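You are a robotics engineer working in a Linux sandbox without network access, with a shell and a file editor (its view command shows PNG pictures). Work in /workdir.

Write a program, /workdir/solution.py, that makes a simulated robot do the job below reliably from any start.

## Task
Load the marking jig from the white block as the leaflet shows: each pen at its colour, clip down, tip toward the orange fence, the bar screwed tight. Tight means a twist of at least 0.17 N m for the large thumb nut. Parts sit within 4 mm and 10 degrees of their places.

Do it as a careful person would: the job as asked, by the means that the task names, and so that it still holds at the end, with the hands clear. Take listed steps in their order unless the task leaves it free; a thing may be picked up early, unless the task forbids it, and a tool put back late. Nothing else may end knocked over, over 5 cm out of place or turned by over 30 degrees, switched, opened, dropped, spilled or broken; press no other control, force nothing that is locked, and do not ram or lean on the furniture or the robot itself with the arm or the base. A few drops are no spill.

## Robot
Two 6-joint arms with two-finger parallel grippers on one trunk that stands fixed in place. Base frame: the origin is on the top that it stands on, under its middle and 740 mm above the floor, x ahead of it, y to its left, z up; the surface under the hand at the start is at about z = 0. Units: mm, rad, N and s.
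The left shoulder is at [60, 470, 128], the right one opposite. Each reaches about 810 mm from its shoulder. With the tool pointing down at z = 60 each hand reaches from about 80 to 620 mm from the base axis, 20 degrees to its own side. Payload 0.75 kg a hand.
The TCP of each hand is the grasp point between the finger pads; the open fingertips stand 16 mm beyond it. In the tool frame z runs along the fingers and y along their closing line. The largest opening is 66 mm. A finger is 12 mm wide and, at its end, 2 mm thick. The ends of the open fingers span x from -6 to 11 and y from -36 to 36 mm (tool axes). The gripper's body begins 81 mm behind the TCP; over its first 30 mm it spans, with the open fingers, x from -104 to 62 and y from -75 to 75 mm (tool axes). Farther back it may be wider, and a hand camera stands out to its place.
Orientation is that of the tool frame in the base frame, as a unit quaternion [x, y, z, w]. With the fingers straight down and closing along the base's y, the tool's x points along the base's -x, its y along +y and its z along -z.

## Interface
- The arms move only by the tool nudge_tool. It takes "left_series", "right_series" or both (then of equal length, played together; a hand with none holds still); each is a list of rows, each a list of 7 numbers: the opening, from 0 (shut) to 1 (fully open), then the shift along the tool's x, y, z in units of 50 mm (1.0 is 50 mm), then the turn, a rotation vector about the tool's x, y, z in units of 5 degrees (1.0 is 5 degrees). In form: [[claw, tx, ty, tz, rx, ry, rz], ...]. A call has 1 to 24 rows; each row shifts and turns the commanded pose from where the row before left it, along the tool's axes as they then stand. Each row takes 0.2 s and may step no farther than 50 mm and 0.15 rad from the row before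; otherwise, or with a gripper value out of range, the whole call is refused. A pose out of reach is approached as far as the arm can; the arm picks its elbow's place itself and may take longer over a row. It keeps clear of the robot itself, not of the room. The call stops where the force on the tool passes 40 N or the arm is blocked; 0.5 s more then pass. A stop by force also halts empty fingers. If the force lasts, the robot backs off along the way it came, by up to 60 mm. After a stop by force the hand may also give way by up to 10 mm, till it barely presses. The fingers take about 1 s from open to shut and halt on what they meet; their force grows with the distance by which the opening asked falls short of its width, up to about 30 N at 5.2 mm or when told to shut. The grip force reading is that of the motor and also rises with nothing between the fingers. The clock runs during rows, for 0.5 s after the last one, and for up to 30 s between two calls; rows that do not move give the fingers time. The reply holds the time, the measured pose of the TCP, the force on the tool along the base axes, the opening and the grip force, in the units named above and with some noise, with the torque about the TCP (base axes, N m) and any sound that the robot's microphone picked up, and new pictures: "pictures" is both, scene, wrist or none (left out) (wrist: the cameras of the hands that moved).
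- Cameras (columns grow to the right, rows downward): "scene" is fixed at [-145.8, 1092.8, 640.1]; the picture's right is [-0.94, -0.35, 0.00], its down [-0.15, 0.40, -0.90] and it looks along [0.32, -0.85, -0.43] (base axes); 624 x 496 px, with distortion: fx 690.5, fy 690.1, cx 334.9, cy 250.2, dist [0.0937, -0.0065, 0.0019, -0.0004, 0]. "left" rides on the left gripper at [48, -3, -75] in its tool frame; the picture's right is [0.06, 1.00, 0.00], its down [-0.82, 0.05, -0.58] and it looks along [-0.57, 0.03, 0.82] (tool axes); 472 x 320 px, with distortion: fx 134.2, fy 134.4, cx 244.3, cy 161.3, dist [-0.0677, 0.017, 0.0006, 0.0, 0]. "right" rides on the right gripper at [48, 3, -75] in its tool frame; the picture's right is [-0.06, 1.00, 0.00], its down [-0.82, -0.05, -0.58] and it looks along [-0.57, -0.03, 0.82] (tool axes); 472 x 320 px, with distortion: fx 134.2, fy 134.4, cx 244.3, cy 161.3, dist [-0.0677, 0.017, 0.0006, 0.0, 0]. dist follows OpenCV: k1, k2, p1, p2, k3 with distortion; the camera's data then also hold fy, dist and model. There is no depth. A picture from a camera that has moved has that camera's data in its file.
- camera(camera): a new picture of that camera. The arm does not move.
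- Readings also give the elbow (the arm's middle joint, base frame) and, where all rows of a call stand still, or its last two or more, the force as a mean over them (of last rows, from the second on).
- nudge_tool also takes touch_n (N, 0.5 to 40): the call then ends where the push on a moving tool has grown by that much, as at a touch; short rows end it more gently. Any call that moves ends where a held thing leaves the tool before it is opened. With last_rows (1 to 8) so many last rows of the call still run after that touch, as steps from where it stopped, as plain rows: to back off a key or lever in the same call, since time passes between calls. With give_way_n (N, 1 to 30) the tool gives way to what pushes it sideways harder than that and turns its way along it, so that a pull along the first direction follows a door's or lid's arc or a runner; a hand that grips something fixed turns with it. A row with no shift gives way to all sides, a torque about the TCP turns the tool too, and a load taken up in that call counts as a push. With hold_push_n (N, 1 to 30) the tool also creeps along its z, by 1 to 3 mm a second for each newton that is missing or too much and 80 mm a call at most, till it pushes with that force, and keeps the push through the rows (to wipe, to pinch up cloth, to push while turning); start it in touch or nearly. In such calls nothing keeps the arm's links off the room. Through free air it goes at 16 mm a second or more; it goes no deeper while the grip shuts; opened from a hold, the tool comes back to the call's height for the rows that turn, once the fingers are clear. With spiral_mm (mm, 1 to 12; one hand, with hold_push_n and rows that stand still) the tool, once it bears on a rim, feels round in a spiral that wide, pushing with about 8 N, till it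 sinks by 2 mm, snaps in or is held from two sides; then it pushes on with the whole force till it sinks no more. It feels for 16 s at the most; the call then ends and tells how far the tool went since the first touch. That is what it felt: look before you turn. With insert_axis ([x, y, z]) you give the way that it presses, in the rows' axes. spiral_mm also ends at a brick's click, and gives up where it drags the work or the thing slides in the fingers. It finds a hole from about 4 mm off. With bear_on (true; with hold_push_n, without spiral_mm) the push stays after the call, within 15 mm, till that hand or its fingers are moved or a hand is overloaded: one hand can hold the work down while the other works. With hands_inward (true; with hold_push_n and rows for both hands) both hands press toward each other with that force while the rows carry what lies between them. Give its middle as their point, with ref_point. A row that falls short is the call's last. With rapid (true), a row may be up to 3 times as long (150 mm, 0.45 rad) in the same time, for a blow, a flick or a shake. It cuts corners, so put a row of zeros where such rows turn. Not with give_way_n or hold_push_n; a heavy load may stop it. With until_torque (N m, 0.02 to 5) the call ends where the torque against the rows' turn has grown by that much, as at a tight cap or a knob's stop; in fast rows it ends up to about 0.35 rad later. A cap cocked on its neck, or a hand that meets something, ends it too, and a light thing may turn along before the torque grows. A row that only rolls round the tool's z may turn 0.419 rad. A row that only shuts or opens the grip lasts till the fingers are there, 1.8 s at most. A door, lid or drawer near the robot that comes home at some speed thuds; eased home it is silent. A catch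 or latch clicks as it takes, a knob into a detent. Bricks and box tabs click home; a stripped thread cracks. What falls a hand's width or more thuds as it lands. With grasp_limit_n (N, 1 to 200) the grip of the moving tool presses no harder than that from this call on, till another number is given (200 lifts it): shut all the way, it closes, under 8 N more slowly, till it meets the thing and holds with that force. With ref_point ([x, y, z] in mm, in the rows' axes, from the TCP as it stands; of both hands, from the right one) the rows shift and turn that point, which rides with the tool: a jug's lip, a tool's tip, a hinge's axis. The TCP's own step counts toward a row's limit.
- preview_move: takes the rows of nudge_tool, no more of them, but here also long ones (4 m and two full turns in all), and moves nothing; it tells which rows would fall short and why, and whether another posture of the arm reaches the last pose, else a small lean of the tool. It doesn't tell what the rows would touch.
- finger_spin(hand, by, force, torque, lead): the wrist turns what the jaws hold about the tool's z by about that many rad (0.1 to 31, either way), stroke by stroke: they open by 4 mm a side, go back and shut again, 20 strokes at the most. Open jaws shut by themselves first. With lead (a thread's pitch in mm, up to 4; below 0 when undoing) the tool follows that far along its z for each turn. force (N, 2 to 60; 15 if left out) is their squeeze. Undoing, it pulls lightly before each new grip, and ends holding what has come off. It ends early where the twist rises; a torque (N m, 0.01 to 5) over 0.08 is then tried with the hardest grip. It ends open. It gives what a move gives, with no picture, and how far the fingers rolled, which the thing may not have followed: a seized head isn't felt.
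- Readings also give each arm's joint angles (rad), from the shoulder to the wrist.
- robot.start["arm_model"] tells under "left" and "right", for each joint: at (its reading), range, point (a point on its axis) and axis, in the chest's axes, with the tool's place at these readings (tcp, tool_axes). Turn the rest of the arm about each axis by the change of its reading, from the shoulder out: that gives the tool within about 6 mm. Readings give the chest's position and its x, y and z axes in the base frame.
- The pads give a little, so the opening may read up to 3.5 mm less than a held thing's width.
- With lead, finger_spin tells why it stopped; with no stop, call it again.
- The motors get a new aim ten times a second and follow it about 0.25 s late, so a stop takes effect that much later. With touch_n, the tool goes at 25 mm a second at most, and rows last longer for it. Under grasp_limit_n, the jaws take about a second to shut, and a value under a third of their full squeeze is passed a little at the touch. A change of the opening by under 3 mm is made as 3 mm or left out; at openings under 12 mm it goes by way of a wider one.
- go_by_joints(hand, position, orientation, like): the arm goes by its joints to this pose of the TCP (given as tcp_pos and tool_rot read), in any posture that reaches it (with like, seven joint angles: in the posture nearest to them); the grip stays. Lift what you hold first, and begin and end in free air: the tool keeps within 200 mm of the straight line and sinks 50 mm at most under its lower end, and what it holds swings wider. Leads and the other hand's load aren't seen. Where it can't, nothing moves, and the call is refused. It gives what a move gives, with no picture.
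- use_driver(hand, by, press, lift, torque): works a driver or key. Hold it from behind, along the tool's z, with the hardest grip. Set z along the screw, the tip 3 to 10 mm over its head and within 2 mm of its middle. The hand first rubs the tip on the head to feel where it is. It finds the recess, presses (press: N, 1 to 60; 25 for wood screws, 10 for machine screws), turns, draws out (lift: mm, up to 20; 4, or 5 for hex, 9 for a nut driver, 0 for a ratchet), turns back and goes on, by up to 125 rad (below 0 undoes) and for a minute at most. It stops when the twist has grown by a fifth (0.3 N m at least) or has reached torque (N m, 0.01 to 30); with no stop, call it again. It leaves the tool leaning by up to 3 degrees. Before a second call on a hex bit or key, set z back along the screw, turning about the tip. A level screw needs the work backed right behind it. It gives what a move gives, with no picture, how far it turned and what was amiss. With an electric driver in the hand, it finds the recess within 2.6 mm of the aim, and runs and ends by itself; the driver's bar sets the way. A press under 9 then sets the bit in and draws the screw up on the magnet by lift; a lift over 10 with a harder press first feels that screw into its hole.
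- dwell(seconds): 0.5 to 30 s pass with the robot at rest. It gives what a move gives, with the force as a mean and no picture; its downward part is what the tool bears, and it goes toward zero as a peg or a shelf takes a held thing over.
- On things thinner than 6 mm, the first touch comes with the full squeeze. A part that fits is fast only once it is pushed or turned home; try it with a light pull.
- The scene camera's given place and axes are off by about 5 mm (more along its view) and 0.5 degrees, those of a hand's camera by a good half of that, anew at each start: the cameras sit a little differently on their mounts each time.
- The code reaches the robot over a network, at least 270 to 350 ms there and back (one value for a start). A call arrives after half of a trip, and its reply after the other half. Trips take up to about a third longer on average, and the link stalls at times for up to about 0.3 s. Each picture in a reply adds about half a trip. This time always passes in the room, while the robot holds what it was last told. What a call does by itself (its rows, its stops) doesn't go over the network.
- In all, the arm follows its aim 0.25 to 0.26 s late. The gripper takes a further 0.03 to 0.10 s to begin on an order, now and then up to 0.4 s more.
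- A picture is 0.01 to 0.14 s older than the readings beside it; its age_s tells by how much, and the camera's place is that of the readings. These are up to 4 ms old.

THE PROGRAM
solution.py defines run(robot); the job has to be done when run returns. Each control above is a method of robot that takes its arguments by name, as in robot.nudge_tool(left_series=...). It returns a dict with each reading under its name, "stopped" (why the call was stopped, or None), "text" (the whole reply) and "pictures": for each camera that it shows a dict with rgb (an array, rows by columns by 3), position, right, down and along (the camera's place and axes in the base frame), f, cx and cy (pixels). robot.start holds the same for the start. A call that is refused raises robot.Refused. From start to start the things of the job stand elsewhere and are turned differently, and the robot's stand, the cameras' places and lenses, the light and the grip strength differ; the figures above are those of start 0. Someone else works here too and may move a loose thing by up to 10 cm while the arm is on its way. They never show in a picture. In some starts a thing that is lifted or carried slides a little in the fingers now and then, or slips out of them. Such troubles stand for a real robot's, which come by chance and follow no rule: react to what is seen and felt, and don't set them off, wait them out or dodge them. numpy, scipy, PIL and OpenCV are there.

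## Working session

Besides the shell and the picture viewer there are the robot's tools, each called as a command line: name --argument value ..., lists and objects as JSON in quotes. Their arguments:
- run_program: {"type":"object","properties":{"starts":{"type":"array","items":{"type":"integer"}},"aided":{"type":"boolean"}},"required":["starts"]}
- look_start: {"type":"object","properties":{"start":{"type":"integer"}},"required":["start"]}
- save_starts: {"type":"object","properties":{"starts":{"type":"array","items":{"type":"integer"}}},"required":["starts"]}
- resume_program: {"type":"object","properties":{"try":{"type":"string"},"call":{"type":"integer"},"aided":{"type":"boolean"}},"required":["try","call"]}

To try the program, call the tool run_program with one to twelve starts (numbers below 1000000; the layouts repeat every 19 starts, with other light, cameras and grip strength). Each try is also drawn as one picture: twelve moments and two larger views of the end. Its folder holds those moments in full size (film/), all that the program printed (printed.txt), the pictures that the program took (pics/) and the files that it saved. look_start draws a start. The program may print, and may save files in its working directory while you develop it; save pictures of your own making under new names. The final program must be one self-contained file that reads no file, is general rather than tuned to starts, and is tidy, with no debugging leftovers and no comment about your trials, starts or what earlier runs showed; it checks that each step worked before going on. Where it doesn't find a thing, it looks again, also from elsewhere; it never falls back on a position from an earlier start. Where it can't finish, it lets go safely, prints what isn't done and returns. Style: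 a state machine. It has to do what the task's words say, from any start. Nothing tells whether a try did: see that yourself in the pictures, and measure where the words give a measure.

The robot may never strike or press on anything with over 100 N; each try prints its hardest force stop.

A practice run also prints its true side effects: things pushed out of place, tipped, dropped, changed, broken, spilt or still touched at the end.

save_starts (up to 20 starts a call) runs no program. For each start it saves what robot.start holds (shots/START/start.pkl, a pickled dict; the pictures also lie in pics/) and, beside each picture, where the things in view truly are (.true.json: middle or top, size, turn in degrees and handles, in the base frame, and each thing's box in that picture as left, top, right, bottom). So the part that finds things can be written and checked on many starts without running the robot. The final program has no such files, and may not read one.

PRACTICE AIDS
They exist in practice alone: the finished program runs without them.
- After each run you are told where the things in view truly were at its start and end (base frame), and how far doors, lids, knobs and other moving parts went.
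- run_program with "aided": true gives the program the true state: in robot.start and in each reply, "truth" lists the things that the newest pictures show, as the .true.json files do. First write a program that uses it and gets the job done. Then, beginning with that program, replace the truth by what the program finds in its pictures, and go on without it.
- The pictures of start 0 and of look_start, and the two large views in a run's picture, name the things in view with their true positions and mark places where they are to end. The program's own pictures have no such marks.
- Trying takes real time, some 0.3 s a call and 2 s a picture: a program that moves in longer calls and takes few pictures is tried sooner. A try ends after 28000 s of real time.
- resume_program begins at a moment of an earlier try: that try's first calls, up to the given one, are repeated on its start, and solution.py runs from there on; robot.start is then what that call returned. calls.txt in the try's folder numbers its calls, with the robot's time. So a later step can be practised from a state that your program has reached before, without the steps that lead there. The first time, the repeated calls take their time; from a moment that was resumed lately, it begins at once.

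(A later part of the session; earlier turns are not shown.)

```bash
cd /workdir && cat src/d_sight.py
```

```text
# ----------------------------------------------------------------------------- seeing the loose things

class Plan:
    """A picture laid flat on a level plane, as balanced colours in cells that run along x and y."""

    def __init__(self, camera, z, xs, ys, cell):
        self.cell = cell
        self.points = np.stack(np.meshgrid(np.arange(*xs, cell), np.arange(*ys, cell), [z], indexing="ij"), -1)[:, :, 0]
        colours, self.visible = camera.read(camera.project(self.points))
        self.colours = np.maximum(colours / balanced(camera), 0.01).astype(np.float32)
        self.glare = np.clip((colours[..., 1] - 232) / 15, 0, 1)

    def mean(self, values, inner, outer):
        """Mean of the values in a ring about each cell."""
        steps = np.arange(-int(outer / self.cell), int(outer / self.cell) + 1) * self.cell
        radii = np.hypot(steps[:, None], steps)
        ring = ((radii >= inner) & (radii <= outer)).astype(np.float32)
        return cv2.filter2D(values.astype(np.float32), -1, ring / ring.sum())

    def roundness(self, values, radius):
        """For each cell, the share of a circle about it across which the values rise outwards."""
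        slopes = np.array(np.gradient(cv2.GaussianBlur(values, None, 0.4 / self.cell), self.cell))
        slopes /= np.hypot(np.linalg.norm(slopes, axis=0), 0.03)
        steps = np.arange(-int(radius / self.cell) - 3, int(radius / self.cell) + 4) * self.cell
        outward = np.array(np.meshgrid(steps, steps, indexing="ij")) / radius
        ring = np.abs(np.linalg.norm(outward, axis=0) - 1) * radius < 0.4
        return sum(cv2.filter2D(slope, -1, part * ring / ring.sum()) for slope, part in zip(slopes, outward))

    def stripe(self, values, length, width):
        """Score and pose (y along it) of the stripe of this size that stands out most from what lies around it."""
        size = int(np.hypot(*values.shape))
        middle, best = np.array(values.shape) / 2, (-np.inf, None)
        signed = ((values - 0.3) * self.visible).astype(np.float32)
        for yaw in np.arange(-90, 90, 2) * DEG:
            axes = turn(Z * yaw)[:2, :2]
            warp = np.c_[axes, middle - axes @ (size / 2, size / 2)][::-1][:, [1, 0, 2]]
            turned = cv2.warpAffine(signed, warp, (size, size), flags=cv2.INTER_LINEAR | cv2.WARP_INVERSE_MAP)
            inside, around = (cv2.blur(turned, (int(length / self.cell + more) | 1, int(width / self.cell + more) | 1))
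                              for more in (0, 8))
            score = 1.7 * inside - around
            cell = np.array(np.unravel_index(score.argmax(), score.shape))
            if score.max() > best[0]:
                offset = (middle + axes @ (cell - size / 2)) * self.cell
                best = score.max(), Pose(self.points[0, 0] + np.r_[offset, 0], turn(Z * yaw))
        return best

    def sketch(self, eye, prisms):
        """The colours that these prisms should give, painted from the lowest to the highest."""
        colours = np.ones_like(self.colours)
        for prism in sorted(prisms, key=lambda prism: prism.corners[:, 2].max()):
            flat = eye + (prism.corners - eye) * (eye - self.points[0, 0])[2] / np.maximum(eye[2] - prism.corners[:, 2:], 10)
            cells = ((flat - self.points[0, 0])[:, 1::-1] / self.cell).round().astype(np.int32)
            cv2.fillConvexPoly(colours, cv2.convexHull(cells), np.divide(PAINT[prism.paint], PAINT["table"]).tolist())
        return colours


def colour_name(colour, dark):
    """Name of a balanced colour; one without a tint is black below this brightness."""
    r, g, b = colour / (colour.max() + 0.15)
    strengths = dict(red=r - max(g, b), green=g - max(r, b), blue=b - max(r, g))
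    name = max(strengths, key=strengths.get)
    return name if strengths[name] > 0.15 else "black" if colour.mean() < dark else "grey"


def plain_colour(camera, solids, points, dark):
    """Name of the colour at those points that are in plain view; None if they are few."""
    colours, visible = camera.read(camera.project(points))
    sight = points - camera.pose.p
    clear = (visible > 0) & (solids.cast(camera.pose.p, unit(sight))[0] > np.linalg.norm(sight, axis=1) - 4)
    return colour_name(np.median(colours[clear], 0) / balanced(camera), dark) if clear.sum() >= 10 else None


def strip_colour(camera, solids, slot):
    points = np.array([(STRIP_X + dx, SLOT_Y[slot] + dy, PLATE_TOP) for dx in (-3, 0, 3) for dy in (-5, -2, 2, 5)])
    return plain_colour(camera, solids, points, 0.6)


def barrel_colour(camera, solids, hole):
    front = unit((camera.pose.p - HOLES[hole]) * (1, 1, 0))
    points = np.array([HOLES[hole] + Z * z + 5.4 * front + side * np.cross(Z, front)
                       for z in range(56, 126, 3) for side in (-2, 0, 2)])
    return plain_colour(camera, solids, points, 0.42)


def hole_is_empty(camera, hole):
    """Whether a view from right above shows the dark inside of this hole."""
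    points = np.array([HOLES[hole] + Z * BLOCK_TOP + radius * heading(angle) for radius in (1, 2.5, 4) for angle in range(12)])
    return np.percentile((camera.read(camera.project(points))[0] / balanced(camera)).mean(-1), 80) < 0.35


def leaning(hole, top, z):
    """The point at this height on the axis of the pen in this hole, whose top has this middle."""
    foot = HOLES[hole] + Z * PEN_PIVOT_Z
    return foot + (top - foot) * (z - PEN_PIVOT_Z) / (top[2] - PEN_PIVOT_Z)


def pen_top(camera, hole):
    """How round a standing pen's top shows from right above, and its middle."""
    x, y, _ = HOLES[hole]
    plan = Plan(camera, PEN_SHOULDER_Z, (x - 18, x + 18), (y - 18, y + 18), 0.25)
    score = plan.roundness(plan.colours.mean(-1), PEN_RADIUS) * (np.linalg.norm(plan.points[..., :2] - (x, y), axis=-1) < 9)
    return score.max(), plan.points[np.unravel_index(score.argmax(), score.shape)]


def clip_signs(camera, middle):
    """For each degree about this point of a pen's axis, how much a narrow clip darkens the block behind it."""
    rings = np.array([[middle + radius * heading(angle * DEG) for angle in range(360)] for radius in np.arange(7.2, 9.4, 0.3)])
    shades = gaussian_filter1d(camera.read(camera.project(rings))[0].mean(2), 3, mode="wrap") + 1
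    return (np.minimum(np.roll(shades, 18, 1), np.roll(shades, -18, 1)) / shades - 1).mean(0)


def rough_nuts(camera):
    """Places of the brass-coloured spots of a nut's size, the clearest first."""
    plan = Plan(camera, 12, (-60, 505), (-420, 420), 2.0)
    r, g, b = np.moveaxis(plan.colours, -1, 0)
    hue = (g - b) / np.maximum(r - b, 0.01)
    brass = (r - b > 0.3 * r) & (r > 0.25) & (hue > 0.58) & (hue < 1.2) & (plan.visible > 0)
    below = camera.pose.p + (plan.points - camera.pose.p) * camera.pose.p[2] / (camera.pose.p[2] - 12)
    on_tape = brass & (np.abs(below[..., 1] - np.mean(TAPE_Y)) < 12)
    for row in np.flatnonzero(on_tape.any(1)):      # brass is redder than the tape next to it
        about = np.s_[max(row - 22, 0):row + 23]
        brass[row] &= ~on_tape[row] | (hue[row] < max(np.median(hue[about][on_tape[about]]), 0.8) - 0.05)
    score, places = plan.mean(brass, 0, 12), []
    while score.max() > 0.55:
        place = plan.points[np.unravel_index(score.argmax(), score.shape)]
        distances = np.linalg.norm(plan.points - place, axis=-1)
        places.append(plan.points[brass & (distances < 17)].mean(0))
        score[distances < 24] = 0
    return places


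def nut_plan(camera, top):
    """The level plane about a nut's top, how yellow it is in each cell, and the cells near its middle."""
    plan = Plan(camera, top[2], (top[0] - 27, top[0] + 27), (top[1] - 27, top[1] + 27), 0.3)
    r, _, b = np.moveaxis(plan.colours, -1, 0)
    return plan, np.clip(((r - b) / r - 0.08) / 0.3, 0, 1), np.linalg.norm(plan.points - top, axis=-1) < 10


def nut_hole(camera, top):
    """Middle of the hole in a nut whose top is near this point and at its height; None if it does not show.

    The top may mirror the lamp, so glare counts as brass."""
    plan, yellow, near = nut_plan(camera, top)
    chroma = plan.colours[..., 0] - plan.colours[..., 2] * (1 - 0.55 * plan.glare)
    brass = (plan.mean(np.maximum(yellow, plan.glare), 5, 10) > 0.7) & (plan.mean(yellow, 0, 16) > 0.1)
    sure = near & brass & (plan.roundness(chroma, 3.1) > 0.55)
    depth = sure * (1 - plan.mean(chroma, 0, 3.1) / np.maximum(plan.mean(chroma, 4, 6), 0.05))
    return plan.points[depth > 0.9 * depth.max()].mean(0) if depth.max() > 0.15 else None


def nut_is_flipped(camera, hole):
    """Whether a slanted view shows the narrow collar about this hole, rather than the wide head."""
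    plan, yellow, _ = nut_plan(camera, hole)
    rim = np.linalg.norm(plan.points - hole - 10.9 * unit((hole - camera.pose.p) * (1, 1, 0)), axis=-1) < 0.8
    print("   rim", np.maximum(yellow, plan.glare)[rim].mean().round(2))
    return np.maximum(yellow, plan.glare)[rim].mean() < 0.6


def nut_on_stud(camera, stud):
    """Height of the middle of the nut on this stud, from where a slanted view shows its hole; None if there is none."""
    hole = nut_hole(camera, stud + Z * (NUT_HALF + (NUT_STARTED_Z + NUT_HOME_Z) / 2))
    if hole is None:
        return None
    sight = (hole - camera.pose.p) / np.linalg.norm((hole - camera.pose.p)[:2])
    top = hole + sight * ((stud - hole)[:2] @ sight[:2])
    return top[2] - NUT_HALF if np.linalg.norm((top - stud)[:2]) < 1.8 else None


def nut_from_above(camera, place, solids):
    """Pose of the nut near this place: upright if its hole shows, else on its side by the step of its outline."""
    floor = np.median(solids.heights(place + 5 * np.array([0 * X, X, -X, Y, -Y])))
    top = camera.pose.p + (place - camera.pose.p) * (floor + 15 - camera.pose.p[2]) / (place - camera.pose.p)[2]
    hole = nut_hole(camera, top)
    if hole is not None:
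        return Pose(hole - Z * NUT_HALF)
    plan, yellow, near = nut_plan(camera, top)
    offsets, best = plan.points[35:-34, 35:-34] - top, (0.15, None)
    for angle in np.arange(0, 360, 4) * DEG:
        along, across = offsets @ heading(angle), np.abs(offsets @ heading(angle + np.pi / 2))
        shape = ((np.abs(along) < 7.5) & (across < np.where(along > -3.5, 12.5, 8.3))).astype(np.float32)
        score = near * cv2.filter2D(yellow - 0.6, -1, shape / shape.sum())
        if score.max() > best[0]:
            middle = plan.points[np.unravel_index(score.argmax(), score.shape)] - Z * 2.5
            best = score.max(), Pose.from_axes(middle, Z, heading(angle))
    return best[1]


def rough_bar(camera, prisms, z):
    """Score and pose of the long dark stripe at about this height that the known prisms explain least."""
    plan = Plan(camera, z, (130, 560), (-440, 330), 3.0)
    known = cv2.erode(plan.sketch(camera.pose.p, prisms).max(-1), np.ones((3, 3))) < 0.65
    return plan.stripe(np.clip((0.52 - plan.colours.max(-1)) / 0.15, 0, np.where(known, 0.35, 1)), 320, 20)


def at_rest(pose, solids, length, radius):
    """The pose of a rod (y along it) with the height and slope at which it lies on what is under it."""
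    steps = np.linspace(-length / 2, length / 2, 80)
    heights = np.max([solids.heights(pose.outer(steps[:, None] * Y + side * X)) for side in (-4, 0, 4)], 0)
    slope = min(np.linspace(-0.5, 0.5, 201), key=lambda slope: (heights - slope * steps).max() + abs(slope))
    return rod_frame(np.r_[pose.p[:2], (heights - slope * steps).max() + radius], pose.R[:, 1] * (1, 1, 0) + Z * slope)


def bar_at_rest(pose, solids):
    return at_rest(pose, solids, 316, 10) @ ON_EDGE if on_edge(pose) else at_rest(pose, solids, 316, BAR_HALF)


def locate_bar(camera, guesses, others, lengthways=4.0):
    """Pose of the bar where it lies, from the guess that fits best; None if it is not there."""
    solids, best = Solids(others), (0.55, None)
    for pose in guesses:
        for share, reach in ((1, 16), (0.4, 8)):
            pose = bar_at_rest(pose, solids)
            prior = own_spread(along_bar(pose), (4 * share, lengthways * share, 0.5), (0.2, 0.2, 1.5 * share))
            pose, match = locate_thing(camera, BAR, pose, others, prior, reach)
        print("   bar", pose.p, on_edge(pose), match.count, round(match.good, 2))
        if match.count > 30 and match.good > best[0]:
            best = match.good + 0.05, bar_at_rest(pose, solids)
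    return best[1]


def bar_on_studs(camera, seat, others):
    """Whether the bar lies flat at this pose."""
    pose, match = locate_thing(camera, BAR, seat, others, spread((1, 1, 3), (1, 1, 0.5)), 10)
    print("   bar seat", pose.minus(seat) / [1, 1, 1, DEG, DEG, DEG], match.count, round(match.good, 2))
    return match.good > 0.35 and (np.abs(pose.minus(seat)) < (2, 2.5, 5.5, 2 * DEG, 1, DEG)).all()


def bar_shift(camera, pose, span):
    """How far along itself the bar lies from this pose, by the hole and end next to the camera; None if they do not show."""
    way = np.sign(pose.inner(camera.pose.p)[1])
    across, along = np.meshgrid(np.arange(-7.5, 7.6, 0.5), np.arange(-22, 19, 0.5))
    radii = np.hypot(across, along)
    body, hole, beyond = (radii > 5) & (along < 11), radii < 2.8, along > 14.5
    best = 0.8, None
    for shift in np.arange(-span, span + 0.1, 0.5):
        points = np.stack([across, way * (BAR_HOLE + along) + shift, np.full_like(along, BAR_HALF)], -1)
        colours, visible = camera.read(camera.project(pose.outer(points)))
        own = np.median(colours[body], 0)
        unlike = np.minimum(np.abs(colours - own).max(-1) / (0.4 * own.mean() + 1), 1)
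        score = unlike[hole].mean() + unlike[beyond].mean() - 3 * unlike[body].mean()
        if visible.all() and score > best[0]:
            best = score, shift
    return best[1]


def own_spread(pose, shift, angle):
    """Covariance of a pose from deviations along and about its own axes."""
    axes = np.kron(np.eye(2), pose.R)
    return axes @ spread(shift, angle) @ axes.T


def facing(camera, pose):
    """The pen's pose rolled so that its x axis points away from the camera."""
    return Pose.from_axes(pose.p, pose.p - camera.pose.p, pose.R[:, 2])


def pen_edges(camera, pose, colour):
    """The outline of a pen, the ends of its barrel and the dots on its back."""
    rows = []       # point, direction, and 1 or -1 where it gets brighter towards the tip or the button
    for (z0, r0), (z1, r1), count in (((-54, 5.9), (8, 5.9), 16), ((8, 5.7), (49, 5.7), 12),
                                      ((53, 4.9), (68, 1.8), 10), ((-68, 2.7), (-62, 2.7), 3)):
        rows += [(0, side * r, z, 0, side * (r1 - r0), z1 - z0, 0) for side in (1, -1)
                 for z, r in np.linspace((z0, r0), (z1, r1), count)]
    ends = 4 if colour == "grey" else 16
    for z, radius, width, count, sign in ((50.5, 5.7, 0.7, ends, 1), (-55.7, 5.9, 0.7, ends, -1),
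                                          (70.3, 0.5, 1, 4, 0), (-70, 2.7, 0.5, 4, 0)):
        rows += [(-radius * np.cos(a), radius * np.sin(a), z, np.sin(a), np.cos(a), 0, sign) for a in np.linspace(-width, width, count)]
    rows += [(-5.9, 0, z - 2 * sign, 0, 1, 0, sign) for z in 11.1 + 10.3 * np.arange(4) for sign in (1, -1)]
    rows, pose = np.array(rows), facing(camera, pose)
    edges = Edges(camera, pose.outer(rows[:, :3]), rows[:, 3:6] @ pose.R.T)
    forward = ((camera.project(edges.points + pose.R[:, 2]) - edges.pixels) * edges.across).sum(1)
    edges.contrast = (np.sign(forward) * rows[:, 6])[:, None] * np.ones(3)
    return edges.subset(camera.read(edges.pixels)[1] > 0)


def fit_pen(camera, start, colour, shift, angle, reach):
    """Corrects a pen's pose within these deviations: away from the camera, sideways and lengthways."""
    def view(step, _):
        return pen_edges(camera, start.nudged(step), colour), start.nudged(step).p

    match = Match(view, own_spread(facing(camera, start), shift, (*angle, 0.01)), reach)
    return start.nudged(match.step), match


def locate_pen(camera, pose, colour, across, along, pitch):
    """Corrects a pen's place and direction, searching first sideways and then lengthways."""
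    depth, fits = 0.3 * along, []
    for side in (pose, fit_pen(camera, pose, colour, (0.1, across, 0.1), (across, 0.1), 12)[0]):
        for start in (side, fit_pen(camera, side, colour, (depth, 0.2, along), (0.2, pitch), 24)[0]):
            fits.append(fit_pen(camera, start, colour, (depth, across, along), (across, pitch), 0))
    return max(fits, key=lambda fit: fit[1].good - 0.02 * np.linalg.norm(fit[0].p - pose.p) / along)


def locate_held_pen(camera, pose, colour, outward, sure):
    """Corrects the pose of a pen that may have slid in the fingers: most likely outward, else, unless sure, in any way."""
    starts = [pose.moved(outward * slide) for slide in (0, 3.5)]
    if not sure:
        starts += [(facing(camera, pose) @ Pose(along * Z, turn(Y * pitch * DEG))).moved(outward * slide)
                   for slide in (-4, 1, 6) for along in (-6, 0, 6) for pitch in (-7, 0, 7)]
    fits = [fit_pen(camera, start, colour, (2, 0.4, 2), (0.4, 1 if sure else 2.5), reach) for start in starts for reach in (0, 12)]
    return max(fits, key=lambda fit: fit[1].good - 0.008 * np.linalg.norm(fit[0].p - pose.p))


def pen_in_slot(camera, slot, colour):
    """Pose of the pen at this slot (None if none shows), and whether it lies deep in it."""
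    pose, match = locate_pen(camera, lying(slot), colour, 1.5, 3, 1)
    miss = pose.minus(lying(slot))
    print("   seat", slot, miss / [1, 1, 1, DEG, DEG, DEG], round(match.good, 2), colour, lying_colour(camera, pose))
    if match.good < 0.55:
        return None, False
    return pose, (np.abs(miss) < (3.4, 1.6, 2.8, 1, 2.2 * DEG, 1.4 * DEG)).all()


def pen_likeness(plan, sketch, colour):
    """How much each cell looks like a pen of this colour that the sketch does not explain, from 0 to 1."""
    near, shade, expected = np.ones((5, 5)), plan.colours.max(-1), sketch.max(-1)
    low, high = cv2.erode(expected, near), cv2.dilate(expected, near)
    plain = np.clip((0.3 - np.ptp(plan.colours, axis=-1) / (shade + 0.15)) / 0.1, 0, 1)
    if colour == "black":
        return plain * np.clip((np.minimum(0.42 * low, 0.36) - cv2.erode(shade, near[:2, :2])) / 0.08, 0, 1)
    if colour == "grey":
        bright = (shade - 0.55) / 0.1 * np.where(high < 0.7, 1, 0.4)
        ribbed = (0.88 - cv2.erode(shade, near) / cv2.dilate(shade, near)) / 0.2 * (high - low < 0.05)
        return plain * np.clip(np.where(expected < 0.7, bright * (low > 0.48), ribbed * (shade > 0.45)), 0, 1)
    return tints(plan.colours)[colour] * (cv2.dilate(tints(sketch)[colour], near) < 0.1)


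def rough_pens(camera, prisms, colour, middle, span):
    """Scores and poses (y along them) of the stripes that may be a stray pen of this colour, the clearest first."""
    plan = Plan(camera, 20, (middle[0] - span, min(middle[0] + span, 505)), (max(middle[1] - span, -360), middle[1] + span), 1.5)
    values, stripes = pen_likeness(plan, plan.sketch(camera.pose.p, prisms), colour).astype(np.float32), []
    values -= cv2.morphologyEx(values, cv2.MORPH_OPEN, np.ones((14, 14)))
    while len(stripes) < 3:
        score, pose = plan.stripe(values, 110, 10)
        print("   stripe", round(score, 2), pose.p, round(np.arctan2(*pose.R[1::-1, 1]) / DEG))
        if score < 0.18:
            break
        stripes.append((score, pose))
        values[(np.abs(pose.inner(plan.points)[..., :2]) < (12, 75)).all(-1)] = 0
    return stripes


def dottedness(camera, pose):
    """How clearly a pen shows its dots on the half towards the tip: below 0 if that is plain, 0 if it is hidden."""
    along, around = np.meshgrid(np.arange(9, 45, 0.5), np.arange(-45, 46, 5) * DEG)
    points = facing(camera, pose).outer(np.stack([-5.8 * np.cos(around), 5.8 * np.sin(around), along], -1))
    colours, visible = camera.read(camera.project(points))
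    shades = colours.min(-1) * visible
    shades -= visible * shades.sum(1, keepdims=True) / (visible.sum(1, keepdims=True) + 1e-6)
    waves = [abs((shades * np.exp(1j * (2 * np.pi * along / 10.35 + count * around))).sum()) for count in (6, -6)]
    return visible.mean() * (min(waves) / (np.abs(shades).sum() + 1) - 0.18)


def which_way(camera, pose):
    """Above 0 if the pen's dots agree with the way that it points in this pose, below 0 if it points the other way."""
    return dottedness(camera, pose) - dottedness(camera, pose @ rotation(X, np.pi))


def find_pen(camera, stripe, colour, solids):
    """How well a pen fits about along this stripe, whichever way it points, and its pose."""
    fits = []
    for way in (Y, -Y):
        pose = at_rest(stripe, solids, 116, PEN_RADIUS) @ Pose.from_axes((0, 0, 0), -Z, way)
        for across, along, pitch in ((4, 12, 4), (1.5, 4, 2)):
            pose, match = locate_pen(camera, pose, colour, across, along, pitch)
        fits.append((match.good * (match.count > 60), pose))
    good, pose = max(fits, key=lambda fit: fit[0] + which_way(camera, fit[1]))
    print("   pen", colour, [(round(float(g), 2), round(float(which_way(camera, p)), 2)) for g, p in fits], pose.p, pose.R[:, 2], lying_colour(camera, pose))
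    return good, pose


def lying_colour(camera, pose):
    points = facing(camera, pose).outer([(-5.5, side, z) for z in range(-48, 5, 4) for side in (-3.5, -2, 2, 3.5)])
    colours, visible = camera.read(camera.project(points))
    return colour_name(np.median(colours[visible > 0], 0) / balanced(camera), 0.42) if visible.sum() >= 10 else None


def locate_easel(camera, others):
    """Pose of the leaflet's easel, by the outline of the bright sheet; None if that is not clear."""
    camera = copy.copy(camera)
    for prism in others + [box((300, 478), (-140, 140), (15, 16), "white"), box((300, 456), (205, 305), (47, 48), "white")]:
        camera.hide_prism(prism, 2)
    corners = np.array([(0, -210, 1), (0, 210, 1), (193, 210, 265), (193, -210, 265), (0, -210, 1)])
    points = np.vstack([np.linspace(a, b, 42)[1:-1] for a, b in zip(corners, corners[1:])])
    directions = np.repeat(np.diff(corners, axis=0), 40, 0)

    def fit(start):
        def view(step, _):
            pose = start.nudged(step)
            edges = Edges(camera, pose.outer(points), directions @ pose.R.T)
            inward = camera.project(pose.outer(0.99 * points + 0.01 * points.mean(0))) - edges.pixels
            edges.contrast = np.sign((inward * edges.across).sum(1))[:, None] * np.array([1, 0.8, -0.3])
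            return edges.subset(camera.read(edges.pixels)[1] > 0), pose.p

        match = Match(view, spread((14, 30, 1), (0.3, 0.5, 3)), 30)
        return start.nudged(match.step), match

    fits = [fit(Pose((505, y, 0))) for y in (-20, 20, 60, 100, 140)]
    pose, match = max(fits, key=lambda found: (found[1].good - 0.5) * found[1].count)
    return pose if match.good > 0.6 and match.count > 25 else None
```

```bash
cd /workdir && cat src/e_grips.py src/dev.py build.sh
```

```text
# ----------------------------------------------------------------------------- ways to hold things

DOWN = Pose.from_axes((0, 0, 0), -X, -Z).R
PAD = np.array([3.5, 0, 10])        # the point between the fingertips that holds the bar
PEN_OPENING = 26.0
BAR_RISE = 3.5                      # how far that point stays above the bar's middle in a deep grip
BAR_BALANCE = 50.0                  # held farther than this from its middle, the bar cannot be lifted level
NUT_DEPTH, SCREW_DEPTH = 11.5, 13.0     # how far the TCP stays above a nut's middle, to lift it and to turn it


def over(place, z, front, point=1.5 * X):
    """Pose of the tool pointing down at this height, with its x at this heading and this point of it over the place."""
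    return Pose.from_axes(place + Z * z, heading(front), -Z) @ Pose(-point * (1, 1, 0))


def pen_grip(roll):
    """Pose in the tool frame of a pen that is held from the side, with its clip away from the hand."""
    pen = Pose.from_axes(PAD, Z, np.array([np.cos(30 * DEG), 0, np.sin(30 * DEG)]))
    return pen @ Pose(6 * Z) @ rotation(Z, roll)


def rod_grip(way, shift, slant, lean, rise):
    """Pose of the tool in the frame of a rod (y along it): shifted and slanted along the rod, and leaning across it."""
    axes = Pose.from_axes((0, 0, 0), way * Y, way * Y * np.sin(slant) - Z * np.cos(slant))
    return Pose((0, shift, rise)) @ rotation(Y, lean) @ axes @ Pose(-PAD)


def squared_grip(way, shift, slant, _, rise):
    """The same grip once the fingers have rolled a flat-sided rod to their lean."""
    return rod_grip(way, shift, slant, 0, rise)


def roomy(obstacles, opening, pose, room=0.3, berth=0):
    """Whether the hand has this much room at this pose, and its body a berth on top of that."""
    points = hand_points(opening)
    return (obstacles.clearance(pose.outer(points)) > room + np.interp(points[:, 2], (-70, 0), (berth, 0))).all()


def free_spots(obstacles, outline):
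    """Places on the table between the robot and the jig where there is room for these points."""
    spots = [np.array([x, y, 0.0]) for x in (135, 160) for y in range(-200, 201, 20)]
    return [spot for spot in spots if obstacles.clearance(spot + outline + 8 * Z).min() > 6]


def slot_roll(arm, slot):
    """How far the hand has to lean about a pen to reach this slot with it."""
    for roll in np.array([0, 5, 10, 15, 20]) * DEG:
        place = lying(slot) @ pen_grip(roll).inverse()
        if arm.ease(place, place.moved(Z * 50)) > 0.08:
            break
    return roll


def slot_view(arm, slot):
    """Pose of the tool from which its camera looks down on a pen in this slot."""
    return lying(slot).moved(Z * 40) @ pen_grip(slot_roll(arm, slot)).inverse()


def plan_pen(arm, pen, slot):
    """The grip that gets this pen from its hole into the slot, and the heading that its clip needs for it."""
    obstacles, hole, roll = arm.obstacles(but=pen), pen.seat[1], slot_roll(arm, slot)
    options = []
    for offset in np.array([0, -10, 10, -20, 20, -30]) * DEG:
        way = (90 if hole < 5 else 270) * DEG + offset
        grasp = standing(hole, way) @ pen_grip(0).inverse()
        poses = [grasp, grasp.moved(Z * 55), grasp @ Pose(-35 * Z)]
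        if all(roomy(obstacles, PEN_OPENING, pose, 2) for pose in poses):
            options.append((min(arm.ease(*poses), 0.12), -abs(offset), way))
    if not options or max(options)[0] < 0.02:
        raise Trouble(f"no grip for the pen in hole {hole}")
    return pen_grip(roll), max(options)[2] - roll


def bar_seat(pose):
    """Pose on the studs of a bar that lies this way round."""
    return Pose(BAR_SEAT) @ rotation(Z, 0 if pose.R[1, 1] > 0 else np.pi)


def plan_bar(arms, bar):
    """The arm, the grip and the opening that take the bar: if possible deep and near its middle; None if there are none."""
    seat, options = bar_seat(bar.pose), []
    for arm in arms:
        obstacles, away = arm.obstacles(but=bar), arm.chain.sign * seat.R[1, 1]
        for shift, slant, lean, rise, opening in itertools.product(
                (0, -12, 12, -24, 24, -36, 36, -100, 100, -148, 148), (30, 20, 10, 40), (0, -7, 7, -14, 14, -21, 21),
                (BAR_RISE, 8), (36, 30)):
            cost = abs(shift) / 8 + abs(slant - 30) / 10 + abs(lean) / 7 + (36 - opening) / 6 + rise
            options.append((cost, arm, obstacles, (away, shift, slant * DEG, lean * DEG, rise), opening))
    for _, arm, obstacles, style, opening in sorted(options, key=lambda option: option[0]):
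        grasp, place = along_bar(bar.pose) @ rod_grip(*style), seat @ squared_grip(*style)
        poses = [grasp, grasp.moved(Z * 70)]
        if abs(style[1]) < BAR_BALANCE:
            poses += [place, place.moved(Z * 50)]
        if (arm.ease(*poses) > 0.08 and roomy(obstacles, opening, grasp)
                and roomy(obstacles, opening + 4, grasp.moved(Z * 8))):
            return arm, style, opening
    return None


def plan_drag(arm):
    """The step across the bar that takes it, held by an end, to where it has most room."""
    obstacles, pose = arm.obstacles(), arm.pose()
    bar = pose @ arm.held
    line = bar.outer(np.arange(-160, 161, 10)[:, None] * Y + 8 * Z)
    steps = [unit(bar.R[:, 0] * (1, 1, 0)) * length + 2 * Z for length in (36, -36, 24, -24, 12, -12)]
    steps = [step for step in steps if arm.ease(pose.moved(step)) > 0.02 and roomy(obstacles, 30, pose.moved(step + Z * 6))]
    if not steps:
        raise Trouble("no room to drag the bar")
    return max(steps, key=lambda step: sum(np.minimum(obstacles.clearance(line + share * step), 12).mean() for share in (0.4, 0.7, 1)))


def plan_bar_aside(arm):
    """Where the held bar is laid, and the tool's pose for it; held on edge, it is leant to fall flat where there is room."""
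    obstacles, bar, edgeways = arm.obstacles(), arm.pose() @ arm.held, arm.width < 16
    outline = np.array([(x, y, 0) for x in (-22, 0, 22) for y in range(-160, 161, 20)])
    spots = [BAR_REST] + sorted(free_spots(obstacles, outline), key=lambda spot: (-spot[0], abs(spot[1] - bar.p[1])))
    options = list(itertools.product(spots, np.array([45, -45, 39, -39]) * DEG)) if edgeways else []
    for spot, lean in options + [(spot, 0) for spot in spots]:
        flat = Pose(spot + Z * BAR_HALF, bar_seat(bar).R)
        leant = Pose(flat.p - 12 * np.sign(lean) * X) @ rotation(Y, lean) @ Pose((0, 0, 0), flat.R)
        pose = (leant @ ON_EDGE if edgeways else leant) @ arm.held.inverse()
        pose = pose.moved(Z * (spot[2] + 1 - pose.outer(arm.carried()[0].corners)[:, 2].min()))
        if arm.ease(pose, pose.moved(Z * 30), pose @ Pose(-25 * Z)) > 0.03 and roomy(obstacles, arm.width + 6, pose):
            return flat, pose
    raise Trouble("no place to lay the bar down")


def plan_nut(own, other, nut):
    """The arm, pose and opening that take the nut, and whether that grip is straight enough to screw it on."""
    axis, options = nut.pose.R[:, 2], []
    fronts = [heading(a) for a in np.arange(0, 360, 15) * DEG] if abs(axis[2]) > 0.7 else [axis, -axis]
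    styles = [(own, True, 0, NUT_DEPTH)] if axis[2] > 0.9 else []
    styles += itertools.product((own, other), [False], range(-45, 46, 15), (NUT_DEPTH, 14))
    for (arm, straight, tilt, depth), front in itertools.product(styles, fronts):
        axes = Pose.from_axes(nut.pose.p, front, -Z) @ rotation(Y, tilt * DEG)
        pose = axes @ Pose((0 if straight else -3, 0, -depth))
        ease = arm.ease(pose, pose @ Pose(-40 * Z))
        cost = np.arccos(np.clip(-axis @ axes.R[:, 2], -1, 1)) / (15 * DEG) + depth / 3 + 0.2 * front[0] - 10 * straight
        if ease > 0.06:
            options += [(cost - 2 * min(ease, 0.4) - opening / 10, arm, pose, opening, straight) for opening in (44, 36, 32)]
    obstacles = {arm: arm.obstacles(but=nut) for arm in (own, other)}
    for _, arm, pose, opening, straight in sorted(options, key=lambda option: option[0]):
        if roomy(obstacles[arm], opening, pose) and roomy(obstacles[arm], opening + 5, pose.moved(Z * 3)):
            return arm, pose, opening, straight
    raise Trouble(f"no grip for the nut at {nut.pose.p.round()}")


def plan_handover(giver, taker):
    """Where the giver sets its nut down so that the taker can take it: the tool's pose, and the nut's afterwards."""
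    obstacles, corners = giver.obstacles(), np.vstack([prism.corners for prism in giver.carried()])
    spots = free_spots(obstacles, 34 * np.array([X, -X, Y, -Y, 0 * X]))
    options, here = [], giver.pose().p
    for spot, angle, tilt in itertools.product(spots, np.arange(0, 360, 30) * DEG, range(-50, 51, 10)):
        axes = Pose.from_axes(spot, heading(angle), -Z) @ rotation(Y, tilt * DEG)
        lean = np.arccos(np.clip((axes @ giver.held).R[2, 2], -1, 1)) / DEG
        cost = min(lean, 60 + abs(lean - 90))
        if lean < 22 or abs(lean - 90) < 22:
            pose = axes @ Pose(-giver.held.p)
            pose = pose.moved(Z * (0.5 - pose.outer(corners)[:, 2].min()))
            options.append((cost + 0.1 * abs(tilt) + 0.02 * np.linalg.norm(spot - here), spot, pose, lean < 22))
    reach = {tuple(spot): taker.ease(Pose(spot + 19 * Z, DOWN), Pose(spot + 60 * Z, DOWN)) for spot in spots}
    options = [(cost - 40 * min(giver.ease(pose), reach[tuple(spot)], 0.4), spot, pose, stands)
               for cost, spot, pose, stands in options]
    for _, spot, pose, stands in sorted(options, key=lambda option: option[0]):
        if min(giver.ease(pose, pose.moved(Z * 40)), reach[tuple(spot)]) > 0.06 and roomy(obstacles, 40, pose, 0):
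            return pose, upright(spot) if stands else Pose(spot + 12.5 * Z, (pose @ giver.held).R)
    raise Trouble("no place to set the nut down")


def plan_stray(arms, pen):
    """The arm, grip and opening that take a stray pen, if possible so that it can be stood in the block; or None."""
    options = []
    for arm, way, shift, slant, lean in itertools.product(arms, (1, -1), (0, 12, -16, 28, -34, 44), (30, 5, -25, 45),
                                                          (0, -15, 15, -30, 30, -45, 45)):
        handy = arm.side == "left" and way > 0 and slant >= 30 and abs(shift) < 20
        options.append((abs(shift) / 12 + abs(slant - 20) / 15 + abs(lean) / 12 - 8 * handy, arm, (way, shift, slant * DEG, lean * DEG)))
    obstacles = {arm: arm.obstacles(but=pen) for arm in arms}
    for _, arm, style in sorted(options, key=lambda option: option[0]):
        grasp = along_pen(pen.pose) @ rod_grip(*style, 0)
        if arm.ease(grasp, grasp.moved(Z * 40)) < 0.05:
            continue
        for rise, opening in itertools.product((0.5, 2.5, 4.5), (PEN_OPENING, 20)):
            if all(roomy(obstacles[arm], opening, grasp.moved(Z * (rise + above)), 0, 8) for above in (0, 6, 20, 40)):
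                return arm, (*style, rise), opening
    return None


def plan_aside(giver, taker):
    """Where on the table the giver lays its pen so that the taker can take it handily: the tool's pose there."""
    obstacles, options = giver.obstacles(), []
    held = Pose.from_axes(giver.held.p, Z, giver.held.R[:, 2])
    for angle in np.arange(0, 360, 30) * DEG:
        outline = [heading(angle) * along + heading(angle + np.pi / 2) * across for along in range(-80, 81, 20) for across in (-25, 0, 25)]
        for spot in free_spots(obstacles, np.array(outline)):
            pen = Pose.from_axes(spot + Z * (PEN_RADIUS + 3), -Z, heading(angle))
            pose, grasp = pen @ held.inverse(), along_pen(pen) @ rod_grip(1, 0, 30 * DEG, 0, 0)
            ease = giver.ease(pose, pose.moved(Z * 40))
            if ease > 0.05:
                options.append((min(ease, 0.2) + np.clip(taker.ease(grasp, grasp.moved(Z * 40)), -0.3, 0.4), pose, grasp))
    for _, pose, grasp in sorted(options, key=lambda option: -option[0]):
        if roomy(obstacles, PEN_OPENING, pose, -2, 12) and roomy(obstacles, PEN_OPENING, grasp, -2, 12):
            return pose
    raise Trouble("no place to lay the pen down")


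def plan_return(arm):
    """The pose in which the held pen can be stood in a free hole, and that hole; None if there is none."""
    obstacles, held = arm.obstacles(), Pose.from_axes(arm.held.p, Z, arm.held.R[:, 2])
    for hole in reversed(arm.station.free_holes()):
        for way in (270 if hole >= 5 else 70) * DEG + np.array([0, -10, 10, -20, 20]) * DEG:
            pose = (standing(hole, way) @ held.inverse()).moved(Z * 15)
            poses = [pose, pose.moved(Z * 40), pose @ Pose(-35 * Z)]
            if arm.ease(*poses) > 0.02 and all(roomy(obstacles, PEN_OPENING, pose, 2, 4) for pose in poses):
                return Pose(HOLES[hole] + Z * PEN_STANDING_Z, (pose @ arm.held).R), hole
    return None


import pickle, time
np.set_printoptions(precision=2, suppress=True, linewidth=200)
import builtins, os
say = builtins.print
def print(*a, **k):
    if os.path.exists("/workdir/build.sh") and os.getcwd().startswith("/workdir") and "runs" not in os.getcwd() and __name__ == "lib":
        return say(*a, **k)
    with open("log.txt", "a") as f: say(*a, file=f, **k)
COUNT = [0]
def overlay(camera, match=None, k=3):
    im = np.clip(camera.rgb * (0.75 + 0.25 * camera.mask[..., None]), 0, 255).astype(np.uint8)
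    im = cv2.resize(im, None, fx=k, fy=k, interpolation=cv2.INTER_CUBIC)
    if match is not None and hasattr(match, "edges"):
        for p, ok in zip(match.edges.pixels, match.fits):
            cv2.circle(im, tuple((((p + .5) * k - .5) * 16).round().astype(int)), 16, (0, 255, 0) if ok else (255, 0, 255), -1, cv2.LINE_AA, 4)
    return im[..., ::-1]
def slim(camera):
    c = copy.copy(camera); c.rgb = camera.rgb.astype(np.uint8); c.mask = camera.mask.astype(np.uint8)
    d = dict(c.__dict__); d["pose"] = (c.pose.p, c.pose.R); return d
OFFSET = np.zeros(3)
def truths(arm):
    return [dict(t, centre=np.array(t["centre"]) - OFFSET) for t in getattr(arm, "last_truth", None) or []]
def trace(arm, camera, located, match):
    COUNT[0] += 1
    tool = (located.pose @ arm.mount.inverse()).minus(camera.pose @ arm.mount.inverse())
    note = ""
    if arm.load and truths(arm):
        c = arm.pose().outer(arm.held.p)
        t = min(truths(arm), key=lambda t: np.linalg.norm(t["centre"] - c))
        note = f"HELD {t['name'][-3:]} {arm.pose().R.T @ (t['centre'] - c)} tilt {t['tilt']} yaw {t['yaw']}"
    print(f"look {COUNT[0]} {arm.side} t={arm.reply['t']:.0f} n={match.count} good={match.good:.2f} tool {tool[:3].round(1)} {(tool[3:]/DEG).round(1)}", note)
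    c = copy.copy(located); c.mask = arm.last_mask
    pickle.dump(dict(cam=slim(c), side=arm.side, q=arm.q, width=arm.width, mount=(arm.mount.p, arm.mount.R), truth=truths(arm), error=arm.error, tool_before=(arm.pose().p, arm.pose().R),
                     strip=arm.station.strip, things=[(t.kind, t.pose.p, t.pose.R, t.colour, t.seat) for t in arm.station.things if t.pose],
                     held=arm.load and (arm.load.kind, arm.held.p, arm.held.R, arm.load.colour)), open(f"look{COUNT[0]:03d}.pkl", "wb"))
def trace_settle(arm, pose, miss):
    m = pose.minus(arm.pose())
    print("      settle", miss[:3].round(1), "->", m[:3].round(1), (m[3:] / DEG).round(1))
def trace_move(arm, aim):
    r = arm.reply
    with open("moves.pkl", "ab") as f: pickle.dump(dict(side=arm.side, aim=aim, q=arm.q.copy(), dir=arm.direction.copy(), t=r["t"], F=r[arm.side + "_ft_force"], T=r[arm.side + "_torque"], stopped=r["stopped"], load=bool(arm.load), w=arm.width, text=r["text"][-200:]), f)
    if r["stopped"]: print("      STOP", r["t"], r["stopped"])
    if "heard" in r["text"] or "sound" in r["text"]: print("      SOUND", r["t"], r["text"][-160:])
def trace_state(job, state):
    if all(a.oriented for a in job.arms.values()) and not job.station.strip:
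        OFFSET[:2] = (-sum(a.error[:2] for a in job.arms.values()) / 100).round() * 50
    if state.__name__ not in ("decide", "choose_pen"):
        print("==", state.__name__, "t", max(a.reply["t"] for a in job.arms.values()), "calls", CALLS[0], "cpu", round(time.process_time()), job.plan[0] if isinstance(job.plan, tuple) else "")
def trace_trouble(trouble):
    import traceback
    if not isinstance(trouble, Trouble): print("UNFORESEEN", traceback.format_exc())
CALLS = [0]
_call, _picture = Arm.call, Arm.picture
def call(self, control, **k):
    CALLS[0] += 1
    r = _call(self, control, **k)
    if control == "camera": self.last_truth = r.get("truth")
    return r
def picture(self):
    c = _picture(self); self.last_mask = c.mask; return c
Arm.call, Arm.picture = call, picture
_run = run
def run(robot):
    import traceback
    try: _run(robot)
    except Exception: print(traceback.format_exc()); say(traceback.format_exc()[-600:])
    lines = [l for l in open("log.txt") if not l.startswith((" ", "look", "=="))]
    say("".join(l[:150].rstrip() + "\n" for l in [l for l in lines if 'slipped out' not in l][:7] + lines[7:][-1:]))
#!/bin/bash
cd /workdir
cat src/[a-f]_*.py src/dev.py > lib.py
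cat lib.py "$@" > solution.py
python3 -m py_compile lib.py solution.py
```

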